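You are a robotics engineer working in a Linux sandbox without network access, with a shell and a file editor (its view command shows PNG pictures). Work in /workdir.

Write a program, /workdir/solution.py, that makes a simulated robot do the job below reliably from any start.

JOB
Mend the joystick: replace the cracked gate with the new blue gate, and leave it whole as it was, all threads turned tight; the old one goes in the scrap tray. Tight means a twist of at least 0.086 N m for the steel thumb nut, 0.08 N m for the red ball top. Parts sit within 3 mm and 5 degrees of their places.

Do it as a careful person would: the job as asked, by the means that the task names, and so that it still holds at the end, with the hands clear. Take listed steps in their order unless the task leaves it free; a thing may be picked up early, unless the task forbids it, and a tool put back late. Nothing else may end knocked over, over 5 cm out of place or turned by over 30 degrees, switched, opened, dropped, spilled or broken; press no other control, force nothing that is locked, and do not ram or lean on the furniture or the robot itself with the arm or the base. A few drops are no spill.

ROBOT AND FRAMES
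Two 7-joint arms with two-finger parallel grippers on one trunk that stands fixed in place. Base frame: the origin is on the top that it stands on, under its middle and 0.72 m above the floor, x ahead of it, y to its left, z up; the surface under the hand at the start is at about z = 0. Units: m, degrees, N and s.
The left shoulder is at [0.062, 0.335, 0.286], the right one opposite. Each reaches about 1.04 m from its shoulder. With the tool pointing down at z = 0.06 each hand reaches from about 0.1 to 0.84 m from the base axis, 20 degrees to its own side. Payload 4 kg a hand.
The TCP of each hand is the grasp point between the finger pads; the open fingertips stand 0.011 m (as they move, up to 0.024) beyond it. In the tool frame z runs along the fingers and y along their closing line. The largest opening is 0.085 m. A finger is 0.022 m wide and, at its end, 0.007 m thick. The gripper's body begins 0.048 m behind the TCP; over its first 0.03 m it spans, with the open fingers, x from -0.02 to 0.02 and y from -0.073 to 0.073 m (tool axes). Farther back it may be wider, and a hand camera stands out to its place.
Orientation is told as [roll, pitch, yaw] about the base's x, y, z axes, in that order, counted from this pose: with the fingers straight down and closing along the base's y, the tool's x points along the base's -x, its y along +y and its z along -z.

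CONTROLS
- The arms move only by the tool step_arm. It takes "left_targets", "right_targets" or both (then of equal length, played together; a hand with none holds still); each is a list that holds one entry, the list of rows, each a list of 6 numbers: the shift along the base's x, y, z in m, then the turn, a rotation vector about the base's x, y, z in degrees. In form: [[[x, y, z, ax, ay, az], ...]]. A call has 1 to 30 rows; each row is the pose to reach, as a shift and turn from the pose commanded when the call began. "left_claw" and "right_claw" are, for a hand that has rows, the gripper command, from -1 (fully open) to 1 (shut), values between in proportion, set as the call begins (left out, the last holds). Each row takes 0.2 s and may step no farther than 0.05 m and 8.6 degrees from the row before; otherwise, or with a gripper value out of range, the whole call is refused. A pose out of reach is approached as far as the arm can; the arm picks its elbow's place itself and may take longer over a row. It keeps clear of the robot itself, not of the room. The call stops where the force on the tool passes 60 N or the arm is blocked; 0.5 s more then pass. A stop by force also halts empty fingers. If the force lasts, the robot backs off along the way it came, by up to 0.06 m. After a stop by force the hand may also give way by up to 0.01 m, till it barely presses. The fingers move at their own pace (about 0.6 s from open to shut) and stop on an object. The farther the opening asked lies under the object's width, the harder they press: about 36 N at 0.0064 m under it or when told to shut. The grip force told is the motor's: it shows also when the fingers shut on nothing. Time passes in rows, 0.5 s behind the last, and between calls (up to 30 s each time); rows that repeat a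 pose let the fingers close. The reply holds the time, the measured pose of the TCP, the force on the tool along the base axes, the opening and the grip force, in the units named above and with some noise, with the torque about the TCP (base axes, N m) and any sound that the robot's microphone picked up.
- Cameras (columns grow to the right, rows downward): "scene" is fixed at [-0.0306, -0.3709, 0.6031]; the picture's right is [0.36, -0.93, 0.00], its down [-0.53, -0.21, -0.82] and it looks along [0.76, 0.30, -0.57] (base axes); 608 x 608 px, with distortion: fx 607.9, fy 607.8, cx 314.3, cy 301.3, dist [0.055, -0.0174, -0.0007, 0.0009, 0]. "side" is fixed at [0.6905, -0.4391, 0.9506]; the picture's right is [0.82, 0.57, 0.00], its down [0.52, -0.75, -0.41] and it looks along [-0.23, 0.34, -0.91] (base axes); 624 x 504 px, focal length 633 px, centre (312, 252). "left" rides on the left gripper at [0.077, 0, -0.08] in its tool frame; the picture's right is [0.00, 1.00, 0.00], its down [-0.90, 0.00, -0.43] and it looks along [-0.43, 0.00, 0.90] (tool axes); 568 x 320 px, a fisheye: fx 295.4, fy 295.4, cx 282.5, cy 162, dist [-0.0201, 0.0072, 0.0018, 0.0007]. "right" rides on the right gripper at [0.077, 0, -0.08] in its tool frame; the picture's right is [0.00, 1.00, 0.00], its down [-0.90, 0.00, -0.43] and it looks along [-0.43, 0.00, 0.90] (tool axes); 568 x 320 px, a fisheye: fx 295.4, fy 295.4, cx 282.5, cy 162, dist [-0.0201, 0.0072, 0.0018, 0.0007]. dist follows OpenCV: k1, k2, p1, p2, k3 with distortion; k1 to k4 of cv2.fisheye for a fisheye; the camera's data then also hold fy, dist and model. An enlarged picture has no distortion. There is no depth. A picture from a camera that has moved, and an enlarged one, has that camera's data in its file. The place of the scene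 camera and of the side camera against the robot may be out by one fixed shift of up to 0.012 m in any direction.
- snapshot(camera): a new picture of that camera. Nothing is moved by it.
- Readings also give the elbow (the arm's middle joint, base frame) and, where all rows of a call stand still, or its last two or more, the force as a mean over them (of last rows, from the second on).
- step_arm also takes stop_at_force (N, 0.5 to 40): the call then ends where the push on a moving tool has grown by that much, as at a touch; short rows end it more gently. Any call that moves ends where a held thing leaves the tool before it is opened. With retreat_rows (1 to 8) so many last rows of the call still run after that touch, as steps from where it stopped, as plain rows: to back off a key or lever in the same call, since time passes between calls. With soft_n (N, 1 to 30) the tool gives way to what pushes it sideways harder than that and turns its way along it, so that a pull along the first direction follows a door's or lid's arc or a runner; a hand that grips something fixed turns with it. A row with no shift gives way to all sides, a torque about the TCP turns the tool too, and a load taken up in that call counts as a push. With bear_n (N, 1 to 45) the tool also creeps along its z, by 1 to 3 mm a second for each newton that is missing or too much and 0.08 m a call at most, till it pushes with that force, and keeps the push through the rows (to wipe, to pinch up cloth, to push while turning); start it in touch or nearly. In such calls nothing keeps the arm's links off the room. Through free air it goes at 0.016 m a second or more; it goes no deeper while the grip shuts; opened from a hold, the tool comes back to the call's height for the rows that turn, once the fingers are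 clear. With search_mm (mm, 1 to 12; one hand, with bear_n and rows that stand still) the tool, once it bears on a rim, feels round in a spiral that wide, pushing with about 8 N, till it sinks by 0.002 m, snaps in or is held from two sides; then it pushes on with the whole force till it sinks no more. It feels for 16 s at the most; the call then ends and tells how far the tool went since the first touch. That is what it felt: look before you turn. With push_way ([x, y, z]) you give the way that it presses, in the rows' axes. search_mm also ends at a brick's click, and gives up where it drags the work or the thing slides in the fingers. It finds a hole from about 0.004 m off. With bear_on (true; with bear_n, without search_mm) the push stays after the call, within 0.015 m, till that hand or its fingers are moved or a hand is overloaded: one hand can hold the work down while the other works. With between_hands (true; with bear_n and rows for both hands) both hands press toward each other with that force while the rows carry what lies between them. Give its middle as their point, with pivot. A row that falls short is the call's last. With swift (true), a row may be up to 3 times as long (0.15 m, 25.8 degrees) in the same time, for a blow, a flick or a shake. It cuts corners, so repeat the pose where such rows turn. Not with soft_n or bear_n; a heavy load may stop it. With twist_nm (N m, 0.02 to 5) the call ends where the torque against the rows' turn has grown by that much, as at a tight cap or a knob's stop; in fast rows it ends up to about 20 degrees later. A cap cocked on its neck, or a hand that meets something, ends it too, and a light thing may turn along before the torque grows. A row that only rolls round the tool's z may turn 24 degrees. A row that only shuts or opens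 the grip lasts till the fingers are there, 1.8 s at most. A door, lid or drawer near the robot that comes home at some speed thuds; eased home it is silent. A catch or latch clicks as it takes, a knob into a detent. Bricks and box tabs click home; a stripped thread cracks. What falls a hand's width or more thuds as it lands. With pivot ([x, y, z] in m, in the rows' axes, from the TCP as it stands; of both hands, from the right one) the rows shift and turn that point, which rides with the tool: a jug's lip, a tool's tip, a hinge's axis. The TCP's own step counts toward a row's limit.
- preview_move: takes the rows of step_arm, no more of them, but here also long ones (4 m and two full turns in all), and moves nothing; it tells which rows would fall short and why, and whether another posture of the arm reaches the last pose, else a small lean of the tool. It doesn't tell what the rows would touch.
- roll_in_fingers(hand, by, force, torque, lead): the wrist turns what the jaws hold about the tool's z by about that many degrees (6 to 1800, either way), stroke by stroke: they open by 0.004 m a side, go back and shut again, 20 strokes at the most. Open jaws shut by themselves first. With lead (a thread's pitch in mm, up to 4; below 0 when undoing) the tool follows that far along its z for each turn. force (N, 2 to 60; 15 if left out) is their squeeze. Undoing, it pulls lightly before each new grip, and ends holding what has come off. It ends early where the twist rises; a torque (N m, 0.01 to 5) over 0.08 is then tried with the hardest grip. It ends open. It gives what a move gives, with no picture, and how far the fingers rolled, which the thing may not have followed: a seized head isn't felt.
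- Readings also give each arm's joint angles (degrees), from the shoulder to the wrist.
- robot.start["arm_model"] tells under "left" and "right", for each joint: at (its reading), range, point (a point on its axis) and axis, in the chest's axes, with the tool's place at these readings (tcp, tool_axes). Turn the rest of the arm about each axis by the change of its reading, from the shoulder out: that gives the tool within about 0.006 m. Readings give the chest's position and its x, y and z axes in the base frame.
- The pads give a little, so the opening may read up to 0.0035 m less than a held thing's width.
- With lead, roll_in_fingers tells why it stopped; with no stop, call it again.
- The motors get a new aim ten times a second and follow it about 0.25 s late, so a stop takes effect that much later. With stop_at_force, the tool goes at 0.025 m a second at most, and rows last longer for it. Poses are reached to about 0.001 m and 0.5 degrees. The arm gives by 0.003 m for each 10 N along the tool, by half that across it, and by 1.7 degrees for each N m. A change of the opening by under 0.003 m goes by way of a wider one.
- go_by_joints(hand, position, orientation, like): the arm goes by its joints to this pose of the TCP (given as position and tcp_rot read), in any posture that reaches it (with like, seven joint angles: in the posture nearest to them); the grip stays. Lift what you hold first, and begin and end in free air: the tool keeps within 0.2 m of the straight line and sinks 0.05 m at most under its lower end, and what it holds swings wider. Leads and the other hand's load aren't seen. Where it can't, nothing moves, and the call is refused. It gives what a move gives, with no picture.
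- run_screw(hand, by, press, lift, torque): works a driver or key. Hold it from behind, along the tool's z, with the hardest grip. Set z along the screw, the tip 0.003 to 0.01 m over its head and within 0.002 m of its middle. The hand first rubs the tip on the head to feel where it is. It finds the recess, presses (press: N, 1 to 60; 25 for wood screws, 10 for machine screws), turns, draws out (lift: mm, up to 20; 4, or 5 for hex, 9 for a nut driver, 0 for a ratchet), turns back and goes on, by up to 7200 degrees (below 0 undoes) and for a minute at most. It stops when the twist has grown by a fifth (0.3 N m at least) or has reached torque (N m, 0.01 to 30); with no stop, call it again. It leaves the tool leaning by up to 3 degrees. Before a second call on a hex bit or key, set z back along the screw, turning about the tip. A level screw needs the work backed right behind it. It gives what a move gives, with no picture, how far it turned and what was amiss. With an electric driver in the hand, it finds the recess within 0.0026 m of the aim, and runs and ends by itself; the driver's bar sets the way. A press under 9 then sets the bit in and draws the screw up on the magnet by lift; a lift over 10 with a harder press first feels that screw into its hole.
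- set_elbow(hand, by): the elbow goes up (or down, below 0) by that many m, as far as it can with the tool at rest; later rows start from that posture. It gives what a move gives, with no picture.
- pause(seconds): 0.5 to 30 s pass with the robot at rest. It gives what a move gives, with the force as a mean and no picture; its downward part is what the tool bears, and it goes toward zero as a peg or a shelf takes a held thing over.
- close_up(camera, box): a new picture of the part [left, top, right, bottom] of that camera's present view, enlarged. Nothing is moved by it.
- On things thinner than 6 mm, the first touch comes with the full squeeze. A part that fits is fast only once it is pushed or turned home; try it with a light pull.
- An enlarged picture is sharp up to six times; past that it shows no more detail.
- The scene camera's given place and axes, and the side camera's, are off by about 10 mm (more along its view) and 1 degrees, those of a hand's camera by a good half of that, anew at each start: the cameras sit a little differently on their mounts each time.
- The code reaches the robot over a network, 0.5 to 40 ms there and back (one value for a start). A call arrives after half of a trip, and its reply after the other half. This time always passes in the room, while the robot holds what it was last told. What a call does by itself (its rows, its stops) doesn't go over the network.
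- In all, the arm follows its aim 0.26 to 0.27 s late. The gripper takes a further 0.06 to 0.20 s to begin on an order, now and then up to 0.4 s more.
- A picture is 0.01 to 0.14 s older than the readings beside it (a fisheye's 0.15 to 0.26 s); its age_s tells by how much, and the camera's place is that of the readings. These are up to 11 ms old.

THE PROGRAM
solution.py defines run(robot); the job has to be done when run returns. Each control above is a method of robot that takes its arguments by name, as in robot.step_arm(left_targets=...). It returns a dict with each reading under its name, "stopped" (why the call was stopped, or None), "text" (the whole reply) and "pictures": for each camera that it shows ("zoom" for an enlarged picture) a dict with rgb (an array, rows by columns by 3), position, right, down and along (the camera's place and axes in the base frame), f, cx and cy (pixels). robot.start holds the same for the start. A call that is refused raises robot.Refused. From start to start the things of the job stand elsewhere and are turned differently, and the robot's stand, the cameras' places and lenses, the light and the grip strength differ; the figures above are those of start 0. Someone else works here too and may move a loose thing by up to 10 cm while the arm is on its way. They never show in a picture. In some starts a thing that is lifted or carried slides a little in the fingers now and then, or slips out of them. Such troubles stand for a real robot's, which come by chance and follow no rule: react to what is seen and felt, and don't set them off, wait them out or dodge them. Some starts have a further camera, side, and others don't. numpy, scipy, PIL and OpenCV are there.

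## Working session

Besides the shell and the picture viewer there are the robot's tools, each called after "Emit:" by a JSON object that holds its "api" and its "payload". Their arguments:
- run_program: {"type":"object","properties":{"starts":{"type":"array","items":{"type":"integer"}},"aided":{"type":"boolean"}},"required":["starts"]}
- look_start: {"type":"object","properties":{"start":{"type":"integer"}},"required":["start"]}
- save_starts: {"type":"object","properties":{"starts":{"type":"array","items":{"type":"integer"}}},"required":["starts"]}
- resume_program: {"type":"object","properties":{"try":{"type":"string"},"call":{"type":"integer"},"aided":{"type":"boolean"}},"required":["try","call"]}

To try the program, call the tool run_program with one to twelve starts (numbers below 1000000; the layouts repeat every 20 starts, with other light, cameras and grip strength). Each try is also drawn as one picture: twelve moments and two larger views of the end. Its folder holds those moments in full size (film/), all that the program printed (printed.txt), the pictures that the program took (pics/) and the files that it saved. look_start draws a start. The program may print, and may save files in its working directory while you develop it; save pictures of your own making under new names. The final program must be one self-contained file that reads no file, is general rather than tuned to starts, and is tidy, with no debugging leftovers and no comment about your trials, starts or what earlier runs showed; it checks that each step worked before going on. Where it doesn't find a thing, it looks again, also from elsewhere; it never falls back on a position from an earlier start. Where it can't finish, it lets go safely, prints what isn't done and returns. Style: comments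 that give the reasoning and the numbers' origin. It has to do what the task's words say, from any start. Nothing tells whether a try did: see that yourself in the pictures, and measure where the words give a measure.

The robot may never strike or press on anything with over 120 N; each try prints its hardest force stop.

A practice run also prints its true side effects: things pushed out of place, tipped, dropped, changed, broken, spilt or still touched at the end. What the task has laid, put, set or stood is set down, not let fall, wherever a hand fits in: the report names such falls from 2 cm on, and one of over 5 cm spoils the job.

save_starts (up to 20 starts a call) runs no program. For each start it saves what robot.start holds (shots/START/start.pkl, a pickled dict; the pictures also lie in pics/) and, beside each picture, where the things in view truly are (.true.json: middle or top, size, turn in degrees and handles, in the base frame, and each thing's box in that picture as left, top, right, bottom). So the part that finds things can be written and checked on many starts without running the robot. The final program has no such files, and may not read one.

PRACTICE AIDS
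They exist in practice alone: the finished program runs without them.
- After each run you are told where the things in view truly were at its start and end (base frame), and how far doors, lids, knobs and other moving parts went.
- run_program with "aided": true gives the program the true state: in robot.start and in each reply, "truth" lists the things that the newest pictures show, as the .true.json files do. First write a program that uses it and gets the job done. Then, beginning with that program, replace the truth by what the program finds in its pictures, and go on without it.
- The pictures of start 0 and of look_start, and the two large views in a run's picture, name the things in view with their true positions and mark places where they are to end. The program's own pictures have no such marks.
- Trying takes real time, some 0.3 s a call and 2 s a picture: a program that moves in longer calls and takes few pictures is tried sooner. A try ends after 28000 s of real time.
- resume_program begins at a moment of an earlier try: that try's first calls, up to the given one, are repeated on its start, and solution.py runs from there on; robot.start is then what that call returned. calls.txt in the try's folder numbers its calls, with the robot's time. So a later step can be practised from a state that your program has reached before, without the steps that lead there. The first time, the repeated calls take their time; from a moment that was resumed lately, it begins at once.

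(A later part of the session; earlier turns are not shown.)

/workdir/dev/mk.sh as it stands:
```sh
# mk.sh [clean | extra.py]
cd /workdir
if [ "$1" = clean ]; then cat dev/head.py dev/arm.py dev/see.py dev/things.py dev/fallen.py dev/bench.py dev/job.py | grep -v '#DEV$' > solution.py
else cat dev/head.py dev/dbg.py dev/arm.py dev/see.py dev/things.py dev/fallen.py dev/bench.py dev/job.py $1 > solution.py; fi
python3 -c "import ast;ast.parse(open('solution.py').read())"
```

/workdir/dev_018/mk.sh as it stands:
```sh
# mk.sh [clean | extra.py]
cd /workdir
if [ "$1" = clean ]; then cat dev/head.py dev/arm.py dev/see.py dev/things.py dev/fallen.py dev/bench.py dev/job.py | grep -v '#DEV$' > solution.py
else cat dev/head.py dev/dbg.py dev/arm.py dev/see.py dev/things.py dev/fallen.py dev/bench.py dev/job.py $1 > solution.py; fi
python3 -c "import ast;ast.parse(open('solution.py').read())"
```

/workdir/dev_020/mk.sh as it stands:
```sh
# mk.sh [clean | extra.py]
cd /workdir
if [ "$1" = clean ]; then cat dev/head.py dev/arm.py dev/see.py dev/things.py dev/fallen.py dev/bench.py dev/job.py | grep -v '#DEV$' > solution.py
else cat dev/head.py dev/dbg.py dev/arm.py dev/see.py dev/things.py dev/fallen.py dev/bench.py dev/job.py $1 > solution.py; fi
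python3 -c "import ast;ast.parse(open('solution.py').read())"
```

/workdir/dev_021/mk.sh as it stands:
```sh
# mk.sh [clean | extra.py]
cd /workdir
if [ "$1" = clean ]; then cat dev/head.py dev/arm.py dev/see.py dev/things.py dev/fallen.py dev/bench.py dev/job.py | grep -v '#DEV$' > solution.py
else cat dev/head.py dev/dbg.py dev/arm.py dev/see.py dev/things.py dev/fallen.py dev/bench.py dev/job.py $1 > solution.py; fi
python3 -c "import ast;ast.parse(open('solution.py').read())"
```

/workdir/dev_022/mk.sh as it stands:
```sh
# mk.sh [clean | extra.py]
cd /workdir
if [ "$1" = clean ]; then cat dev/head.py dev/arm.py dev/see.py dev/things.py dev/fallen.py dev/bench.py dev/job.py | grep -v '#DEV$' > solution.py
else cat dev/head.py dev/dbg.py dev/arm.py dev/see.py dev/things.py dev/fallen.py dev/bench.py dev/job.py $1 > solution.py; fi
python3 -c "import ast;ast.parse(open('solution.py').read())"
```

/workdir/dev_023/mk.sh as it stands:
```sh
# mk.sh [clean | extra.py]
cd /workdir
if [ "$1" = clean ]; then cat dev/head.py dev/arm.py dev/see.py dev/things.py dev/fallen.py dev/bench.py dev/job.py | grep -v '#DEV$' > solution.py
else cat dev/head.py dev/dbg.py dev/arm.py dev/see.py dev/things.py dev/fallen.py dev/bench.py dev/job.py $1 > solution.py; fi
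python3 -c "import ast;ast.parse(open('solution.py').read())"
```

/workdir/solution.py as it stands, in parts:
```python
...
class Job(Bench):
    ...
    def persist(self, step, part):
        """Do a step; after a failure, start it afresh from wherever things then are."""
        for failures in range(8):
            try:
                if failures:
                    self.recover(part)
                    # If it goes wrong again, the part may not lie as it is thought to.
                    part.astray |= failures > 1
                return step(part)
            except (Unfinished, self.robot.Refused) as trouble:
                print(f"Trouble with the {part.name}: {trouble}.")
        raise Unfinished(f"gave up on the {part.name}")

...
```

Emit:
{"api": "run_program", "payload": {"starts": [311,312,313,314,315,316,317,318,319,320,321,322], "aided": false}}

```text
start 311: the program ran to its end; ended at 1244 s after 627 calls; force stops 0; side effects: none; picture: runs/024_start311/film.png
truly, at the start (base frame, m): joystick case middle [0.683, -0.179, 0.05], turned 7.0 degrees; blue gate middle [0.881, -0.122, 0.02], turned 3.0 degrees; clear gate cover middle [0.615, -0.187, 0.05], turned 7.0 degrees; white dust sleeve middle [0.615, -0.187, 0.067], turned 7.0 degrees; steel thumb nut middle [0.62, -0.226, 0.059], turned 7.0 degrees; steel thumb nut middle [0.611, -0.147, 0.059], turned 7.0 degrees; red ball top middle [0.615, -0.187, 0.099], turned 7.0 degrees; cracked gate middle [0.615, -0.187, 0.042], turned 7.0 degrees; scrap top [0.443, -0.165, 0.011], turned 3.0 degrees; scrap tray middle [0.443, -0.165, 0.02], turned 3.0 degrees; leaflet middle [0.662, 0.164, 0.133], turned -15.0 degrees; orange t-shirt middle [0.181, 0.008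, 0.028]; joystick repair board middle [0.67, -0.193, 0.008], turned 3.0 degrees
truly, at the end (base frame, m): joystick case middle [0.683, -0.179, 0.05], turned 6.0 degrees; blue gate middle [0.616, -0.186, 0.042], turned 6.0 degrees; clear gate cover middle [0.615, -0.186, 0.05], turned 6.0 degrees; white dust sleeve middle [0.616, -0.186, 0.067], turned 6.0 degrees; steel thumb nut middle [0.62, -0.226, 0.059], turned -11.0 degrees; steel thumb nut middle [0.611, -0.147, 0.059], turned -11.0 degrees; red ball top middle [0.616, -0.187, 0.099], turned 8.0 degrees; cracked gate middle [0.443, -0.165, 0.016], turned 3.0 degrees; scrap top [0.443, -0.166, 0.011], turned 3.0 degrees; joystick repair board middle [0.671, -0.194, 0.008], turned 3.0 degrees; scrap tray middle [0.443, -0.166, 0.02], turned 3.0 degrees; leaflet middle [0.662, 0.164, 0.133], turned -15.0 degrees
Trouble with the gate cover: the fingers did not close on the gate cover.
The joystick is mended.

start 312: the program ran to its end; ended at 1358 s after 672 calls; force stops 0; side effects: none; picture: runs/024_start312/film.png
truly, at the start (base frame, m): joystick case middle [0.66, -0.167, 0.05], turned 28.0 degrees; blue gate middle [0.847, -0.063, 0.02], turned 10.0 degrees; clear gate cover middle [0.6, -0.199, 0.05], turned 28.0 degrees; white dust sleeve middle [0.6, -0.199, 0.067], turned 28.0 degrees; steel thumb nut middle [0.619, -0.234, 0.059], turned 28.0 degrees; steel thumb nut middle [0.582, -0.163, 0.059], turned 28.0 degrees; red ball top middle [0.6, -0.199, 0.099], turned 28.0 degrees; cracked gate middle [0.6, -0.199, 0.042], turned 28.0 degrees; scrap top [0.417, -0.159, 0.011], turned 10.0 degrees; leaflet middle [0.656, 0.185, 0.133], turned 0.0 degrees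; scrap tray middle [0.417, -0.159, 0.02], turned 10.0 degrees; orange t-shirt middle [0.181, 0.008, 0.028]; joystick repair board middle [0.646, -0.159, 0.008], turned 10.0 degrees
truly, at the end (base frame, m): joystick case middle [0.66, -0.166, 0.05], turned 27.0 degrees; blue gate middle [0.6, -0.197, 0.042], turned 27.0 degrees; clear gate cover middle [0.6, -0.197, 0.05], turned 27.0 degrees; white dust sleeve middle [0.599, -0.197, 0.067], turned 27.0 degrees; steel thumb nut middle [0.617, -0.233, 0.059], turned 37.0 degrees; steel thumb nut middle [0.581, -0.162, 0.059], turned 9.0 degrees; red ball top middle [0.599, -0.197, 0.099], turned 52.0 degrees; cracked gate middle [0.417, -0.157, 0.016], turned 10.0 degrees; scrap top [0.417, -0.158, 0.011], turned 10.0 degrees; joystick repair board middle [0.646, -0.159, 0.008], turned 10.0 degrees; scrap tray middle [0.417, -0.158, 0.02], turned 10.0 degrees
Trouble with the blue gate: it slipped out of the fingers.
The joystick is mended.

start 313: the program ran to its end; ended at 1339 s after 660 calls; force stops 0; side effects: none; picture: runs/024_start313/film.png
truly, at the start (base frame, m): joystick case middle [0.634, -0.185, 0.05], turned 4.0 degrees; blue gate middle [0.855, -0.122, 0.02], turned 2.0 degrees; clear gate cover middle [0.566, -0.19, 0.05], turned 4.0 degrees; white dust sleeve middle [0.566, -0.19, 0.067], turned 4.0 degrees; steel thumb nut middle [0.568, -0.23, 0.059], turned 4.0 degrees; steel thumb nut middle [0.563, -0.15, 0.059], turned 4.0 degrees; red ball top middle [0.566, -0.19, 0.099], turned 4.0 degrees; cracked gate middle [0.566, -0.19, 0.042], turned 4.0 degrees; scrap top [0.416, -0.161, 0.011], turned 2.0 degrees; leaflet middle [0.602, 0.148, 0.133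], turned -18.0 degrees; scrap tray middle [0.416, -0.161, 0.02], turned 2.0 degrees; joystick repair board middle [0.643, -0.192, 0.008], turned 2.0 degrees; orange t-shirt middle [0.181, 0.008, 0.028]
truly, at the end (base frame, m): joystick case middle [0.634, -0.185, 0.05], turned 3.0 degrees; blue gate middle [0.566, -0.189, 0.042], turned 4.0 degrees; clear gate cover middle [0.566, -0.19, 0.05], turned 4.0 degrees; white dust sleeve middle [0.566, -0.189, 0.067], turned -17.0 degrees; steel thumb nut middle [0.569, -0.229, 0.059], turned -16.0 degrees; steel thumb nut middle [0.564, -0.149, 0.059], turned -16.0 degrees; red ball top middle [0.566, -0.189, 0.099], turned -2.0 degrees; cracked gate middle [0.416, -0.161, 0.016], turned 3.0 degrees; scrap top [0.417, -0.161, 0.011], turned 2.0 degrees; joystick repair board middle [0.643, -0.192, 0.008], turned 2.0 degrees; scrap tray middle [0.417, -0.161, 0.02], turned 2.0 degrees; leaflet middle [0.602, 0.148, 0.133], turned -18.0 degrees
Trouble with the cracked gate: it slipped out of the fingers.
Trouble with the dust sleeve: the fingers did not close on the dust sleeve.
The joystick is mended.

start 314: the program ran to its end; ended at 1230 s after 585 calls; force stops 0; side effects: none; picture: runs/024_start314/film.png
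truly, at the start (base frame, m): joystick case middle [0.667, -0.212, 0.05], turned 0.0 degrees; blue gate middle [0.845, -0.107, 0.02], turned 4.0 degrees; clear gate cover middle [0.599, -0.212, 0.05], turned 0.0 degrees; white dust sleeve middle [0.599, -0.212, 0.067], turned 0.0 degrees; steel thumb nut middle [0.6, -0.252, 0.059], turned 0.0 degrees; steel thumb nut middle [0.599, -0.172, 0.059], turned 0.0 degrees; red ball top middle [0.599, -0.212, 0.099], turned 0.0 degrees; cracked gate middle [0.599, -0.212, 0.042], turned 0.0 degrees; scrap top [0.664, -0.009, 0.01], turned 118.0 degrees; leaflet middle [0.669, 0.181, 0.133], turned 0.0 degrees; scrap tray middle [0.664, -0.008, 0.018], turned 118.0 degrees; orange t-shirt middle [0.181, 0.008, 0.028]; joystick repair board middle [0.634, -0.181, 0.008], turned 4.0 degrees
truly, at the end (base frame, m): joystick case middle [0.668, -0.212, 0.05], turned 0.0 degrees; blue gate middle [0.6, -0.214, 0.042], turned 0.0 degrees; clear gate cover middle [0.6, -0.213, 0.05], turned 0.0 degrees; white dust sleeve middle [0.6, -0.213, 0.067], turned 0.0 degrees; steel thumb nut middle [0.6, -0.253, 0.059], turned -19.0 degrees; steel thumb nut middle [0.6, -0.173, 0.059], turned -17.0 degrees; red ball top middle [0.6, -0.213, 0.099], turned -8.0 degrees; cracked gate middle [0.661, -0.008, 0.015], turned 117.0 degrees; scrap top [0.665, -0.008, 0.009], turned 118.0 degrees; joystick repair board middle [0.635, -0.181, 0.008], turned 4.0 degrees; scrap tray middle [0.665, -0.007, 0.018], turned 118.0 degrees
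The joystick is mended.

start 315: the program ran to its end; ended at 3962 s after 1232 calls; force stops 0; side effects: none; picture: runs/024_start315/film.png
truly, at the start (base frame, m): joystick case middle [0.666, -0.191, 0.05], turned 11.0 degrees; blue gate middle [0.849, -0.102, 0.02], turned 5.0 degrees; clear gate cover middle [0.6, -0.204, 0.05], turned 11.0 degrees; white dust sleeve middle [0.6, -0.204, 0.067], turned 11.0 degrees; steel thumb nut middle [0.607, -0.244, 0.059], turned 11.0 degrees; steel thumb nut middle [0.592, -0.165, 0.059], turned 11.0 degrees; red ball top middle [0.6, -0.204, 0.099], turned 11.0 degrees; cracked gate middle [0.6, -0.204, 0.042], turned 11.0 degrees; scrap top [0.412, -0.157, 0.011], turned 5.0 degrees; leaflet middle [0.682, 0.169, 0.133], turned 17.0 degrees; scrap tray middle [0.412, -0.157, 0.02], turned 5.0 degrees; joystick repair board middle [0.639, -0.179, 0.008], turned 5.0 degrees
truly, at the end (base frame, m): joystick case middle [0.666, -0.192, 0.05], turned 10.0 degrees; blue gate middle [0.599, -0.205, 0.042], turned 10.0 degrees; clear gate cover middle [0.592, -0.192, 0.075], turned -34.0 degrees; white dust sleeve middle [0.505, -0.306, 0.021], turned 5.0 degrees; steel thumb nut middle [0.729, -0.298, 0.013], turned 23.0 degrees; steel thumb nut middle [0.444, -0.31, 0.013], turned 20.0 degrees; red ball top middle [0.486, -0.256, 0.023], turned 14.0 degrees; cracked gate middle [0.413, -0.156, 0.016], turned 4.0 degrees; scrap top [0.413, -0.158, 0.011], turned 5.0 degrees; joystick repair board middle [0.64, -0.179, 0.008], turned 5.0 degrees; scrap tray middle [0.413, -0.158, 0.02], turned 5.0 degrees
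Trouble with the gate cover: it slipped out of the fingers.
Trouble with the gate cover: the gate cover was not found.
Trouble with the gate cover: the gate cover was not found.
Trouble with the gate cover: the gate cover was not found.
Trouble with the gate cover: the gate cover was not found.
Trouble with the gate cover: the gate cover was not found.
Trouble with the gate cover: the gate cover was not found.
Trouble with the gate cover: the gate cover was not found.
Stopped: gave up on the gate cover. Not done: fit the gate cover; fit the second thumb nut; fit the first thumb nut; fit the dust sleeve; fit the ball top; check the scrap tray.

start 316: the program ran to its end; ended at 1217 s after 598 calls; force stops 0; side effects: none; picture: runs/024_start316/film.png
truly, at the start (base frame, m): joystick case middle [0.669, -0.197, 0.05], turned 8.0 degrees; blue gate middle [0.891, -0.111, 0.02], turned 6.0 degrees; clear gate cover middle [0.602, -0.206, 0.05], turned 8.0 degrees; white dust sleeve middle [0.602, -0.206, 0.067], turned 8.0 degrees; steel thumb nut middle [0.607, -0.246, 0.059], turned 8.0 degrees; steel thumb nut middle [0.596, -0.167, 0.059], turned 8.0 degrees; red ball top middle [0.602, -0.206, 0.099], turned 8.0 degrees; cracked gate middle [0.602, -0.206, 0.042], turned 8.0 degrees; scrap top [0.455, -0.175, 0.011], turned 6.0 degrees; leaflet middle [0.691, 0.141, 0.133], turned -3.0 degrees; scrap tray middle [0.455, -0.175, 0.02], turned 6.0 degrees; orange t-shirt middle [0.181, 0.008, 0.028]; joystick repair board middle [0.683, -0.192, 0.008], turned 6.0 degrees
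truly, at the end (base frame, m): joystick case middle [0.67, -0.196, 0.05], turned 8.0 degrees; blue gate middle [0.603, -0.204, 0.042], turned 7.0 degrees; clear gate cover middle [0.602, -0.205, 0.05], turned 8.0 degrees; white dust sleeve middle [0.602, -0.204, 0.067], turned 9.0 degrees; steel thumb nut middle [0.608, -0.244, 0.059], turned -10.0 degrees; steel thumb nut middle [0.597, -0.165, 0.059], turned -7.0 degrees; red ball top middle [0.602, -0.205, 0.099], turned 13.0 degrees; cracked gate middle [0.456, -0.174, 0.016], turned 6.0 degrees; scrap top [0.457, -0.176, 0.011], turned 6.0 degrees; joystick repair board middle [0.685, -0.192, 0.008], turned 6.0 degrees; scrap tray middle [0.457, -0.176, 0.02], turned 6.0 degrees; leaflet middle [0.691, 0.141, 0.133], turned -3.0 degrees
The joystick is mended.

start 317: the program ran to its end; ended at 1208 s after 572 calls; force stops 0; side effects: none; picture: runs/024_start317/film.png
truly, at the start (base frame, m): joystick case middle [0.681, -0.201, 0.05], turned 16.0 degrees; blue gate middle [0.866, -0.118, 0.02], turned 4.0 degrees; clear gate cover middle [0.615, -0.219, 0.05], turned 16.0 degrees; white dust sleeve middle [0.615, -0.219, 0.067], turned 16.0 degrees; steel thumb nut middle [0.626, -0.258, 0.059], turned 16.0 degrees; steel thumb nut middle [0.605, -0.181, 0.059], turned 16.0 degrees; red ball top middle [0.615, -0.219, 0.099], turned 16.0 degrees; cracked gate middle [0.615, -0.219, 0.042], turned 16.0 degrees; scrap top [0.429, -0.166, 0.011], turned 4.0 degrees; leaflet middle [0.579, 0.161, 0.133], turned -13.0 degrees; scrap tray middle [0.429, -0.166, 0.02], turned 4.0 degrees; orange t-shirt middle [0.181, 0.008, 0.028]; joystick repair board middle [0.656, -0.192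, 0.008], turned 4.0 degrees
truly, at the end (base frame, m): joystick case middle [0.681, -0.2, 0.05], turned 15.0 degrees; blue gate middle [0.615, -0.218, 0.042], turned 15.0 degrees; clear gate cover middle [0.616, -0.218, 0.05], turned 16.0 degrees; white dust sleeve middle [0.616, -0.218, 0.067], turned 15.0 degrees; steel thumb nut middle [0.626, -0.257, 0.059], turned -6.0 degrees; steel thumb nut middle [0.605, -0.179, 0.059], turned -1.0 degrees; red ball top middle [0.616, -0.218, 0.099], turned 31.0 degrees; cracked gate middle [0.43, -0.165, 0.016], turned 4.0 degrees; scrap top [0.429, -0.165, 0.011], turned 4.0 degrees; joystick repair board middle [0.656, -0.191, 0.008], turned 4.0 degrees; scrap tray middle [0.429, -0.165, 0.02], turned 4.0 degrees; leaflet middle [0.579, 0.161, 0.133], turned -13.0 degrees
The joystick is mended.

start 318: the program ran to its end; ended at 2286 s after 1096 calls; force stops 0; side effects: none; picture: runs/024_start318/film.png
truly, at the start (base frame, m): joystick case middle [0.64, -0.243, 0.05], turned -8.0 degrees; blue gate middle [0.843, -0.146, 0.02], turned 2.0 degrees; clear gate cover middle [0.572, -0.234, 0.05], turned -8.0 degrees; white dust sleeve middle [0.572, -0.234, 0.067], turned -8.0 degrees; steel thumb nut middle [0.567, -0.273, 0.059], turned -8.0 degrees; steel thumb nut middle [0.577, -0.194, 0.059], turned -8.0 degrees; red ball top middle [0.572, -0.234, 0.099], turned -8.0 degrees; cracked gate middle [0.572, -0.234, 0.042], turned -8.0 degrees; scrap top [0.404, -0.181, 0.011], turned 2.0 degrees; leaflet middle [0.67, 0.122, 0.133], turned 18.0 degrees; scrap tray middle [0.404, -0.181, 0.02], turned 2.0 degrees; orange t-shirt middle [0.181, 0.008, 0.028]; joystick repair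 board middle [0.63, -0.213, 0.008], turned 2.0 degrees
truly, at the end (base frame, m): joystick case middle [0.637, -0.244, 0.05], turned -7.0 degrees; blue gate middle [0.57, -0.236, 0.042], turned -7.0 degrees; clear gate cover middle [0.57, -0.236, 0.05], turned -7.0 degrees; white dust sleeve middle [0.57, -0.236, 0.067], turned -7.0 degrees; steel thumb nut middle [0.565, -0.276, 0.059], turned -28.0 degrees; steel thumb nut middle [0.574, -0.197, 0.059], turned -22.0 degrees; red ball top middle [0.569, -0.236, 0.105], turned -59.0 degrees; cracked gate middle [0.405, -0.18, 0.016], turned 2.0 degrees; scrap top [0.404, -0.181, 0.011], turned 2.0 degrees; joystick repair board middle [0.629, -0.213, 0.008], turned 2.0 degrees; scrap tray middle [0.404, -0.181, 0.02], turned 2.0 degrees; leaflet middle [0.67, 0.122, 0.133], turned 18.0 degrees
Trouble with the ball top: the ball top does not slide on.
Trouble with the ball top: the ball top met something on its way.
Trouble with the ball top: the ball top met something on its way.
Trouble with the ball top: the ball top met something on its way.
Trouble with the ball top: the ball top does not slide on.
Trouble with the ball top: the ball top does not slide on.
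Trouble with the ball top: the ball top does not slide on.
Trouble with the ball top: the ball top does not slide on.
Stopped: gave up on the ball top. Not done: fit the ball top; check the scrap tray.

start 319: the program ran to its end; ended at 1269 s after 619 calls; force stops 0; side effects: none; picture: runs/024_start319/film.png
truly, at the start (base frame, m): joystick case middle [0.636, -0.171, 0.05], turned 7.0 degrees; blue gate middle [0.845, -0.12, 0.02], turned 3.0 degrees; clear gate cover middle [0.569, -0.18, 0.05], turned 7.0 degrees; white dust sleeve middle [0.569, -0.18, 0.067], turned 7.0 degrees; steel thumb nut middle [0.574, -0.22, 0.059], turned 7.0 degrees; steel thumb nut middle [0.563, -0.14, 0.059], turned 7.0 degrees; red ball top middle [0.569, -0.18, 0.099], turned 7.0 degrees; cracked gate middle [0.569, -0.18, 0.042], turned 7.0 degrees; scrap top [0.407, -0.163, 0.011], turned 3.0 degrees; scrap tray middle [0.407, -0.163, 0.02], turned 3.0 degrees; leaflet middle [0.683, 0.121, 0.133], turned 7.0 degrees; joystick repair board middle [0.634, -0.191, 0.008], turned 3.0 degrees; orange t-shirt middle [0.181, 0.008, 0.028]
truly, at the end (base frame, m): joystick case middle [0.635, -0.171, 0.05], turned 7.0 degrees; blue gate middle [0.568, -0.18, 0.042], turned 7.0 degrees; clear gate cover middle [0.568, -0.179, 0.05], turned 7.0 degrees; white dust sleeve middle [0.568, -0.179, 0.067], turned 7.0 degrees; steel thumb nut middle [0.573, -0.219, 0.059], turned -10.0 degrees; steel thumb nut middle [0.563, -0.14, 0.059], turned -10.0 degrees; red ball top middle [0.568, -0.179, 0.099], turned 7.0 degrees; cracked gate middle [0.407, -0.162, 0.016], turned 3.0 degrees; scrap top [0.407, -0.163, 0.011], turned 3.0 degrees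; joystick repair board middle [0.634, -0.192, 0.008], turned 3.0 degrees; scrap tray middle [0.407, -0.163, 0.02], turned 3.0 degrees; leaflet middle [0.683, 0.121, 0.133], turned 7.0 degrees
The joystick is mended.

start 320: the program ran to its end; ended at 1191 s after 599 calls; force stops 0; side effects: none; picture: runs/024_start320/film.png
truly, at the start (base frame, m): joystick case middle [0.663, -0.158, 0.05], turned 1.0 degrees; blue gate middle [0.864, -0.127, 0.02], turned 5.0 degrees; clear gate cover middle [0.595, -0.16, 0.05], turned 1.0 degrees; white dust sleeve middle [0.595, -0.16, 0.067], turned 1.0 degrees; steel thumb nut middle [0.595, -0.2, 0.059], turned 1.0 degrees; steel thumb nut middle [0.594, -0.12, 0.059], turned 1.0 degrees; red ball top middle [0.595, -0.16, 0.099], turned 1.0 degrees; cracked gate middle [0.595, -0.16, 0.042], turned 1.0 degrees; scrap top [0.427, -0.185, 0.011], turned 5.0 degrees; scrap tray middle [0.427, -0.185, 0.02], turned 5.0 degrees; leaflet middle [0.57, 0.162, 0.133], turned -13.0 degrees; orange t-shirt middle [0.181, 0.008, 0.028]; joystick repair board middle [0.655, -0.205, 0.008], turned 5.0 degrees
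truly, at the end (base frame, m): joystick case middle [0.664, -0.159, 0.05], turned 1.0 degrees; blue gate middle [0.596, -0.16, 0.042], turned 1.0 degrees; clear gate cover middle [0.596, -0.16, 0.05], turned 1.0 degrees; white dust sleeve middle [0.596, -0.159, 0.067], turned 1.0 degrees; steel thumb nut middle [0.596, -0.2, 0.059], turned -16.0 degrees; steel thumb nut middle [0.595, -0.12, 0.059], turned -18.0 degrees; red ball top middle [0.596, -0.16, 0.099], turned -6.0 degrees; cracked gate middle [0.428, -0.183, 0.016], turned 5.0 degrees; scrap top [0.429, -0.185, 0.011], turned 5.0 degrees; joystick repair board middle [0.656, -0.206, 0.008], turned 5.0 degrees; scrap tray middle [0.429, -0.185, 0.02], turned 5.0 degrees; leaflet middle [0.57, 0.162, 0.133], turned -13.0 degrees
The joystick is mended.

start 321: the program ran to its end; ended at 1178 s after 572 calls; force stops 0; side effects: none; picture: runs/024_start321/film.png
truly, at the start (base frame, m): joystick case middle [0.643, -0.163, 0.05], turned 13.0 degrees; blue gate middle [0.833, -0.11, 0.02], turned 6.0 degrees; clear gate cover middle [0.577, -0.179, 0.05], turned 13.0 degrees; white dust sleeve middle [0.577, -0.179, 0.067], turned 13.0 degrees; steel thumb nut middle [0.586, -0.217, 0.059], turned 13.0 degrees; steel thumb nut middle [0.568, -0.14, 0.059], turned 13.0 degrees; red ball top middle [0.577, -0.179, 0.099], turned 13.0 degrees; cracked gate middle [0.577, -0.179, 0.042], turned 13.0 degrees; scrap top [0.397, -0.173, 0.011], turned 6.0 degrees; scrap tray middle [0.397, -0.173, 0.02], turned 6.0 degrees; joystick repair board middle [0.625, -0.19, 0.008], turned 6.0 degrees; leaflet middle [0.721, 0.129, 0.133], turned -3.0 degrees; orange t-shirt middle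 [0.181, 0.008, 0.028]
truly, at the end (base frame, m): joystick case middle [0.643, -0.163, 0.05], turned 13.0 degrees; blue gate middle [0.577, -0.178, 0.042], turned 13.0 degrees; clear gate cover middle [0.577, -0.178, 0.05], turned 12.0 degrees; white dust sleeve middle [0.576, -0.178, 0.067], turned 13.0 degrees; steel thumb nut middle [0.585, -0.217, 0.059], turned -3.0 degrees; steel thumb nut middle [0.567, -0.139, 0.059], turned -4.0 degrees; red ball top middle [0.576, -0.178, 0.099], turned 19.0 degrees; cracked gate middle [0.398, -0.172, 0.016], turned 5.0 degrees; scrap top [0.398, -0.173, 0.011], turned 6.0 degrees; joystick repair board middle [0.626, -0.191, 0.008], turned 6.0 degrees; scrap tray middle [0.398, -0.173, 0.02], turned 6.0 degrees; leaflet middle [0.721, 0.129, 0.133], turned -3.0 degrees
The joystick is mended.

start 322: the program ran to its end; ended at 4086 s after 1382 calls; force stops 0; side effects: none; picture: runs/024_start322/film.png
truly, at the start (base frame, m): joystick case middle [0.677, -0.193, 0.05], turned -2.0 degrees; blue gate middle [0.911, -0.137, 0.02], turned 1.0 degrees; clear gate cover middle [0.609, -0.191, 0.05], turned -2.0 degrees; white dust sleeve middle [0.609, -0.191, 0.067], turned -2.0 degrees; steel thumb nut middle [0.608, -0.231, 0.059], turned -2.0 degrees; steel thumb nut middle [0.611, -0.151, 0.059], turned -2.0 degrees; red ball top middle [0.609, -0.191, 0.099], turned -2.0 degrees; cracked gate middle [0.609, -0.191, 0.042], turned -2.0 degrees; scrap top [0.471, -0.164, 0.011], turned 1.0 degrees; leaflet middle [0.691, 0.152, 0.133], turned 15.0 degrees; scrap tray middle [0.471, -0.164, 0.02], turned 1.0 degrees; joystick repair board middle [0.697, -0.2, 0.008], turned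 1.0 degrees; orange t-shirt middle [0.231, 0.008, 0.028]
truly, at the end (base frame, m): joystick case middle [0.678, -0.193, 0.05], turned -2.0 degrees; blue gate middle [0.611, -0.19, 0.042], turned -2.0 degrees; clear gate cover middle [0.61, -0.189, 0.05], turned -2.0 degrees; white dust sleeve middle [0.611, -0.19, 0.067], turned -3.0 degrees; steel thumb nut middle [0.609, -0.23, 0.059], turned -21.0 degrees; steel thumb nut middle [0.612, -0.15, 0.059], turned -19.0 degrees; red ball top middle [0.611, -0.19, 0.099], turned -11.0 degrees; cracked gate middle [0.473, -0.163, 0.016], turned 1.0 degrees; scrap top [0.473, -0.164, 0.011], turned 1.0 degrees; scrap tray middle [0.473, -0.164, 0.02], turned 1.0 degrees; joystick repair board middle [0.698, -0.2, 0.008], turned 1.0 degrees; leaflet middle [0.691, 0.152, 0.133], turned 15.0 degrees
Trouble with the gate cover: it slipped out of the fingers.
Trouble with the gate cover: the gate cover was not found.
Trouble with the gate cover: the gate cover was not found.
Trouble with the gate cover: the gate cover was not found.
Trouble with the gate cover: the gate cover was not found.
Trouble with the gate cover: the gate cover was not found.
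Trouble with the gate cover: it slipped out of the fingers.
The joystick is mended.
```

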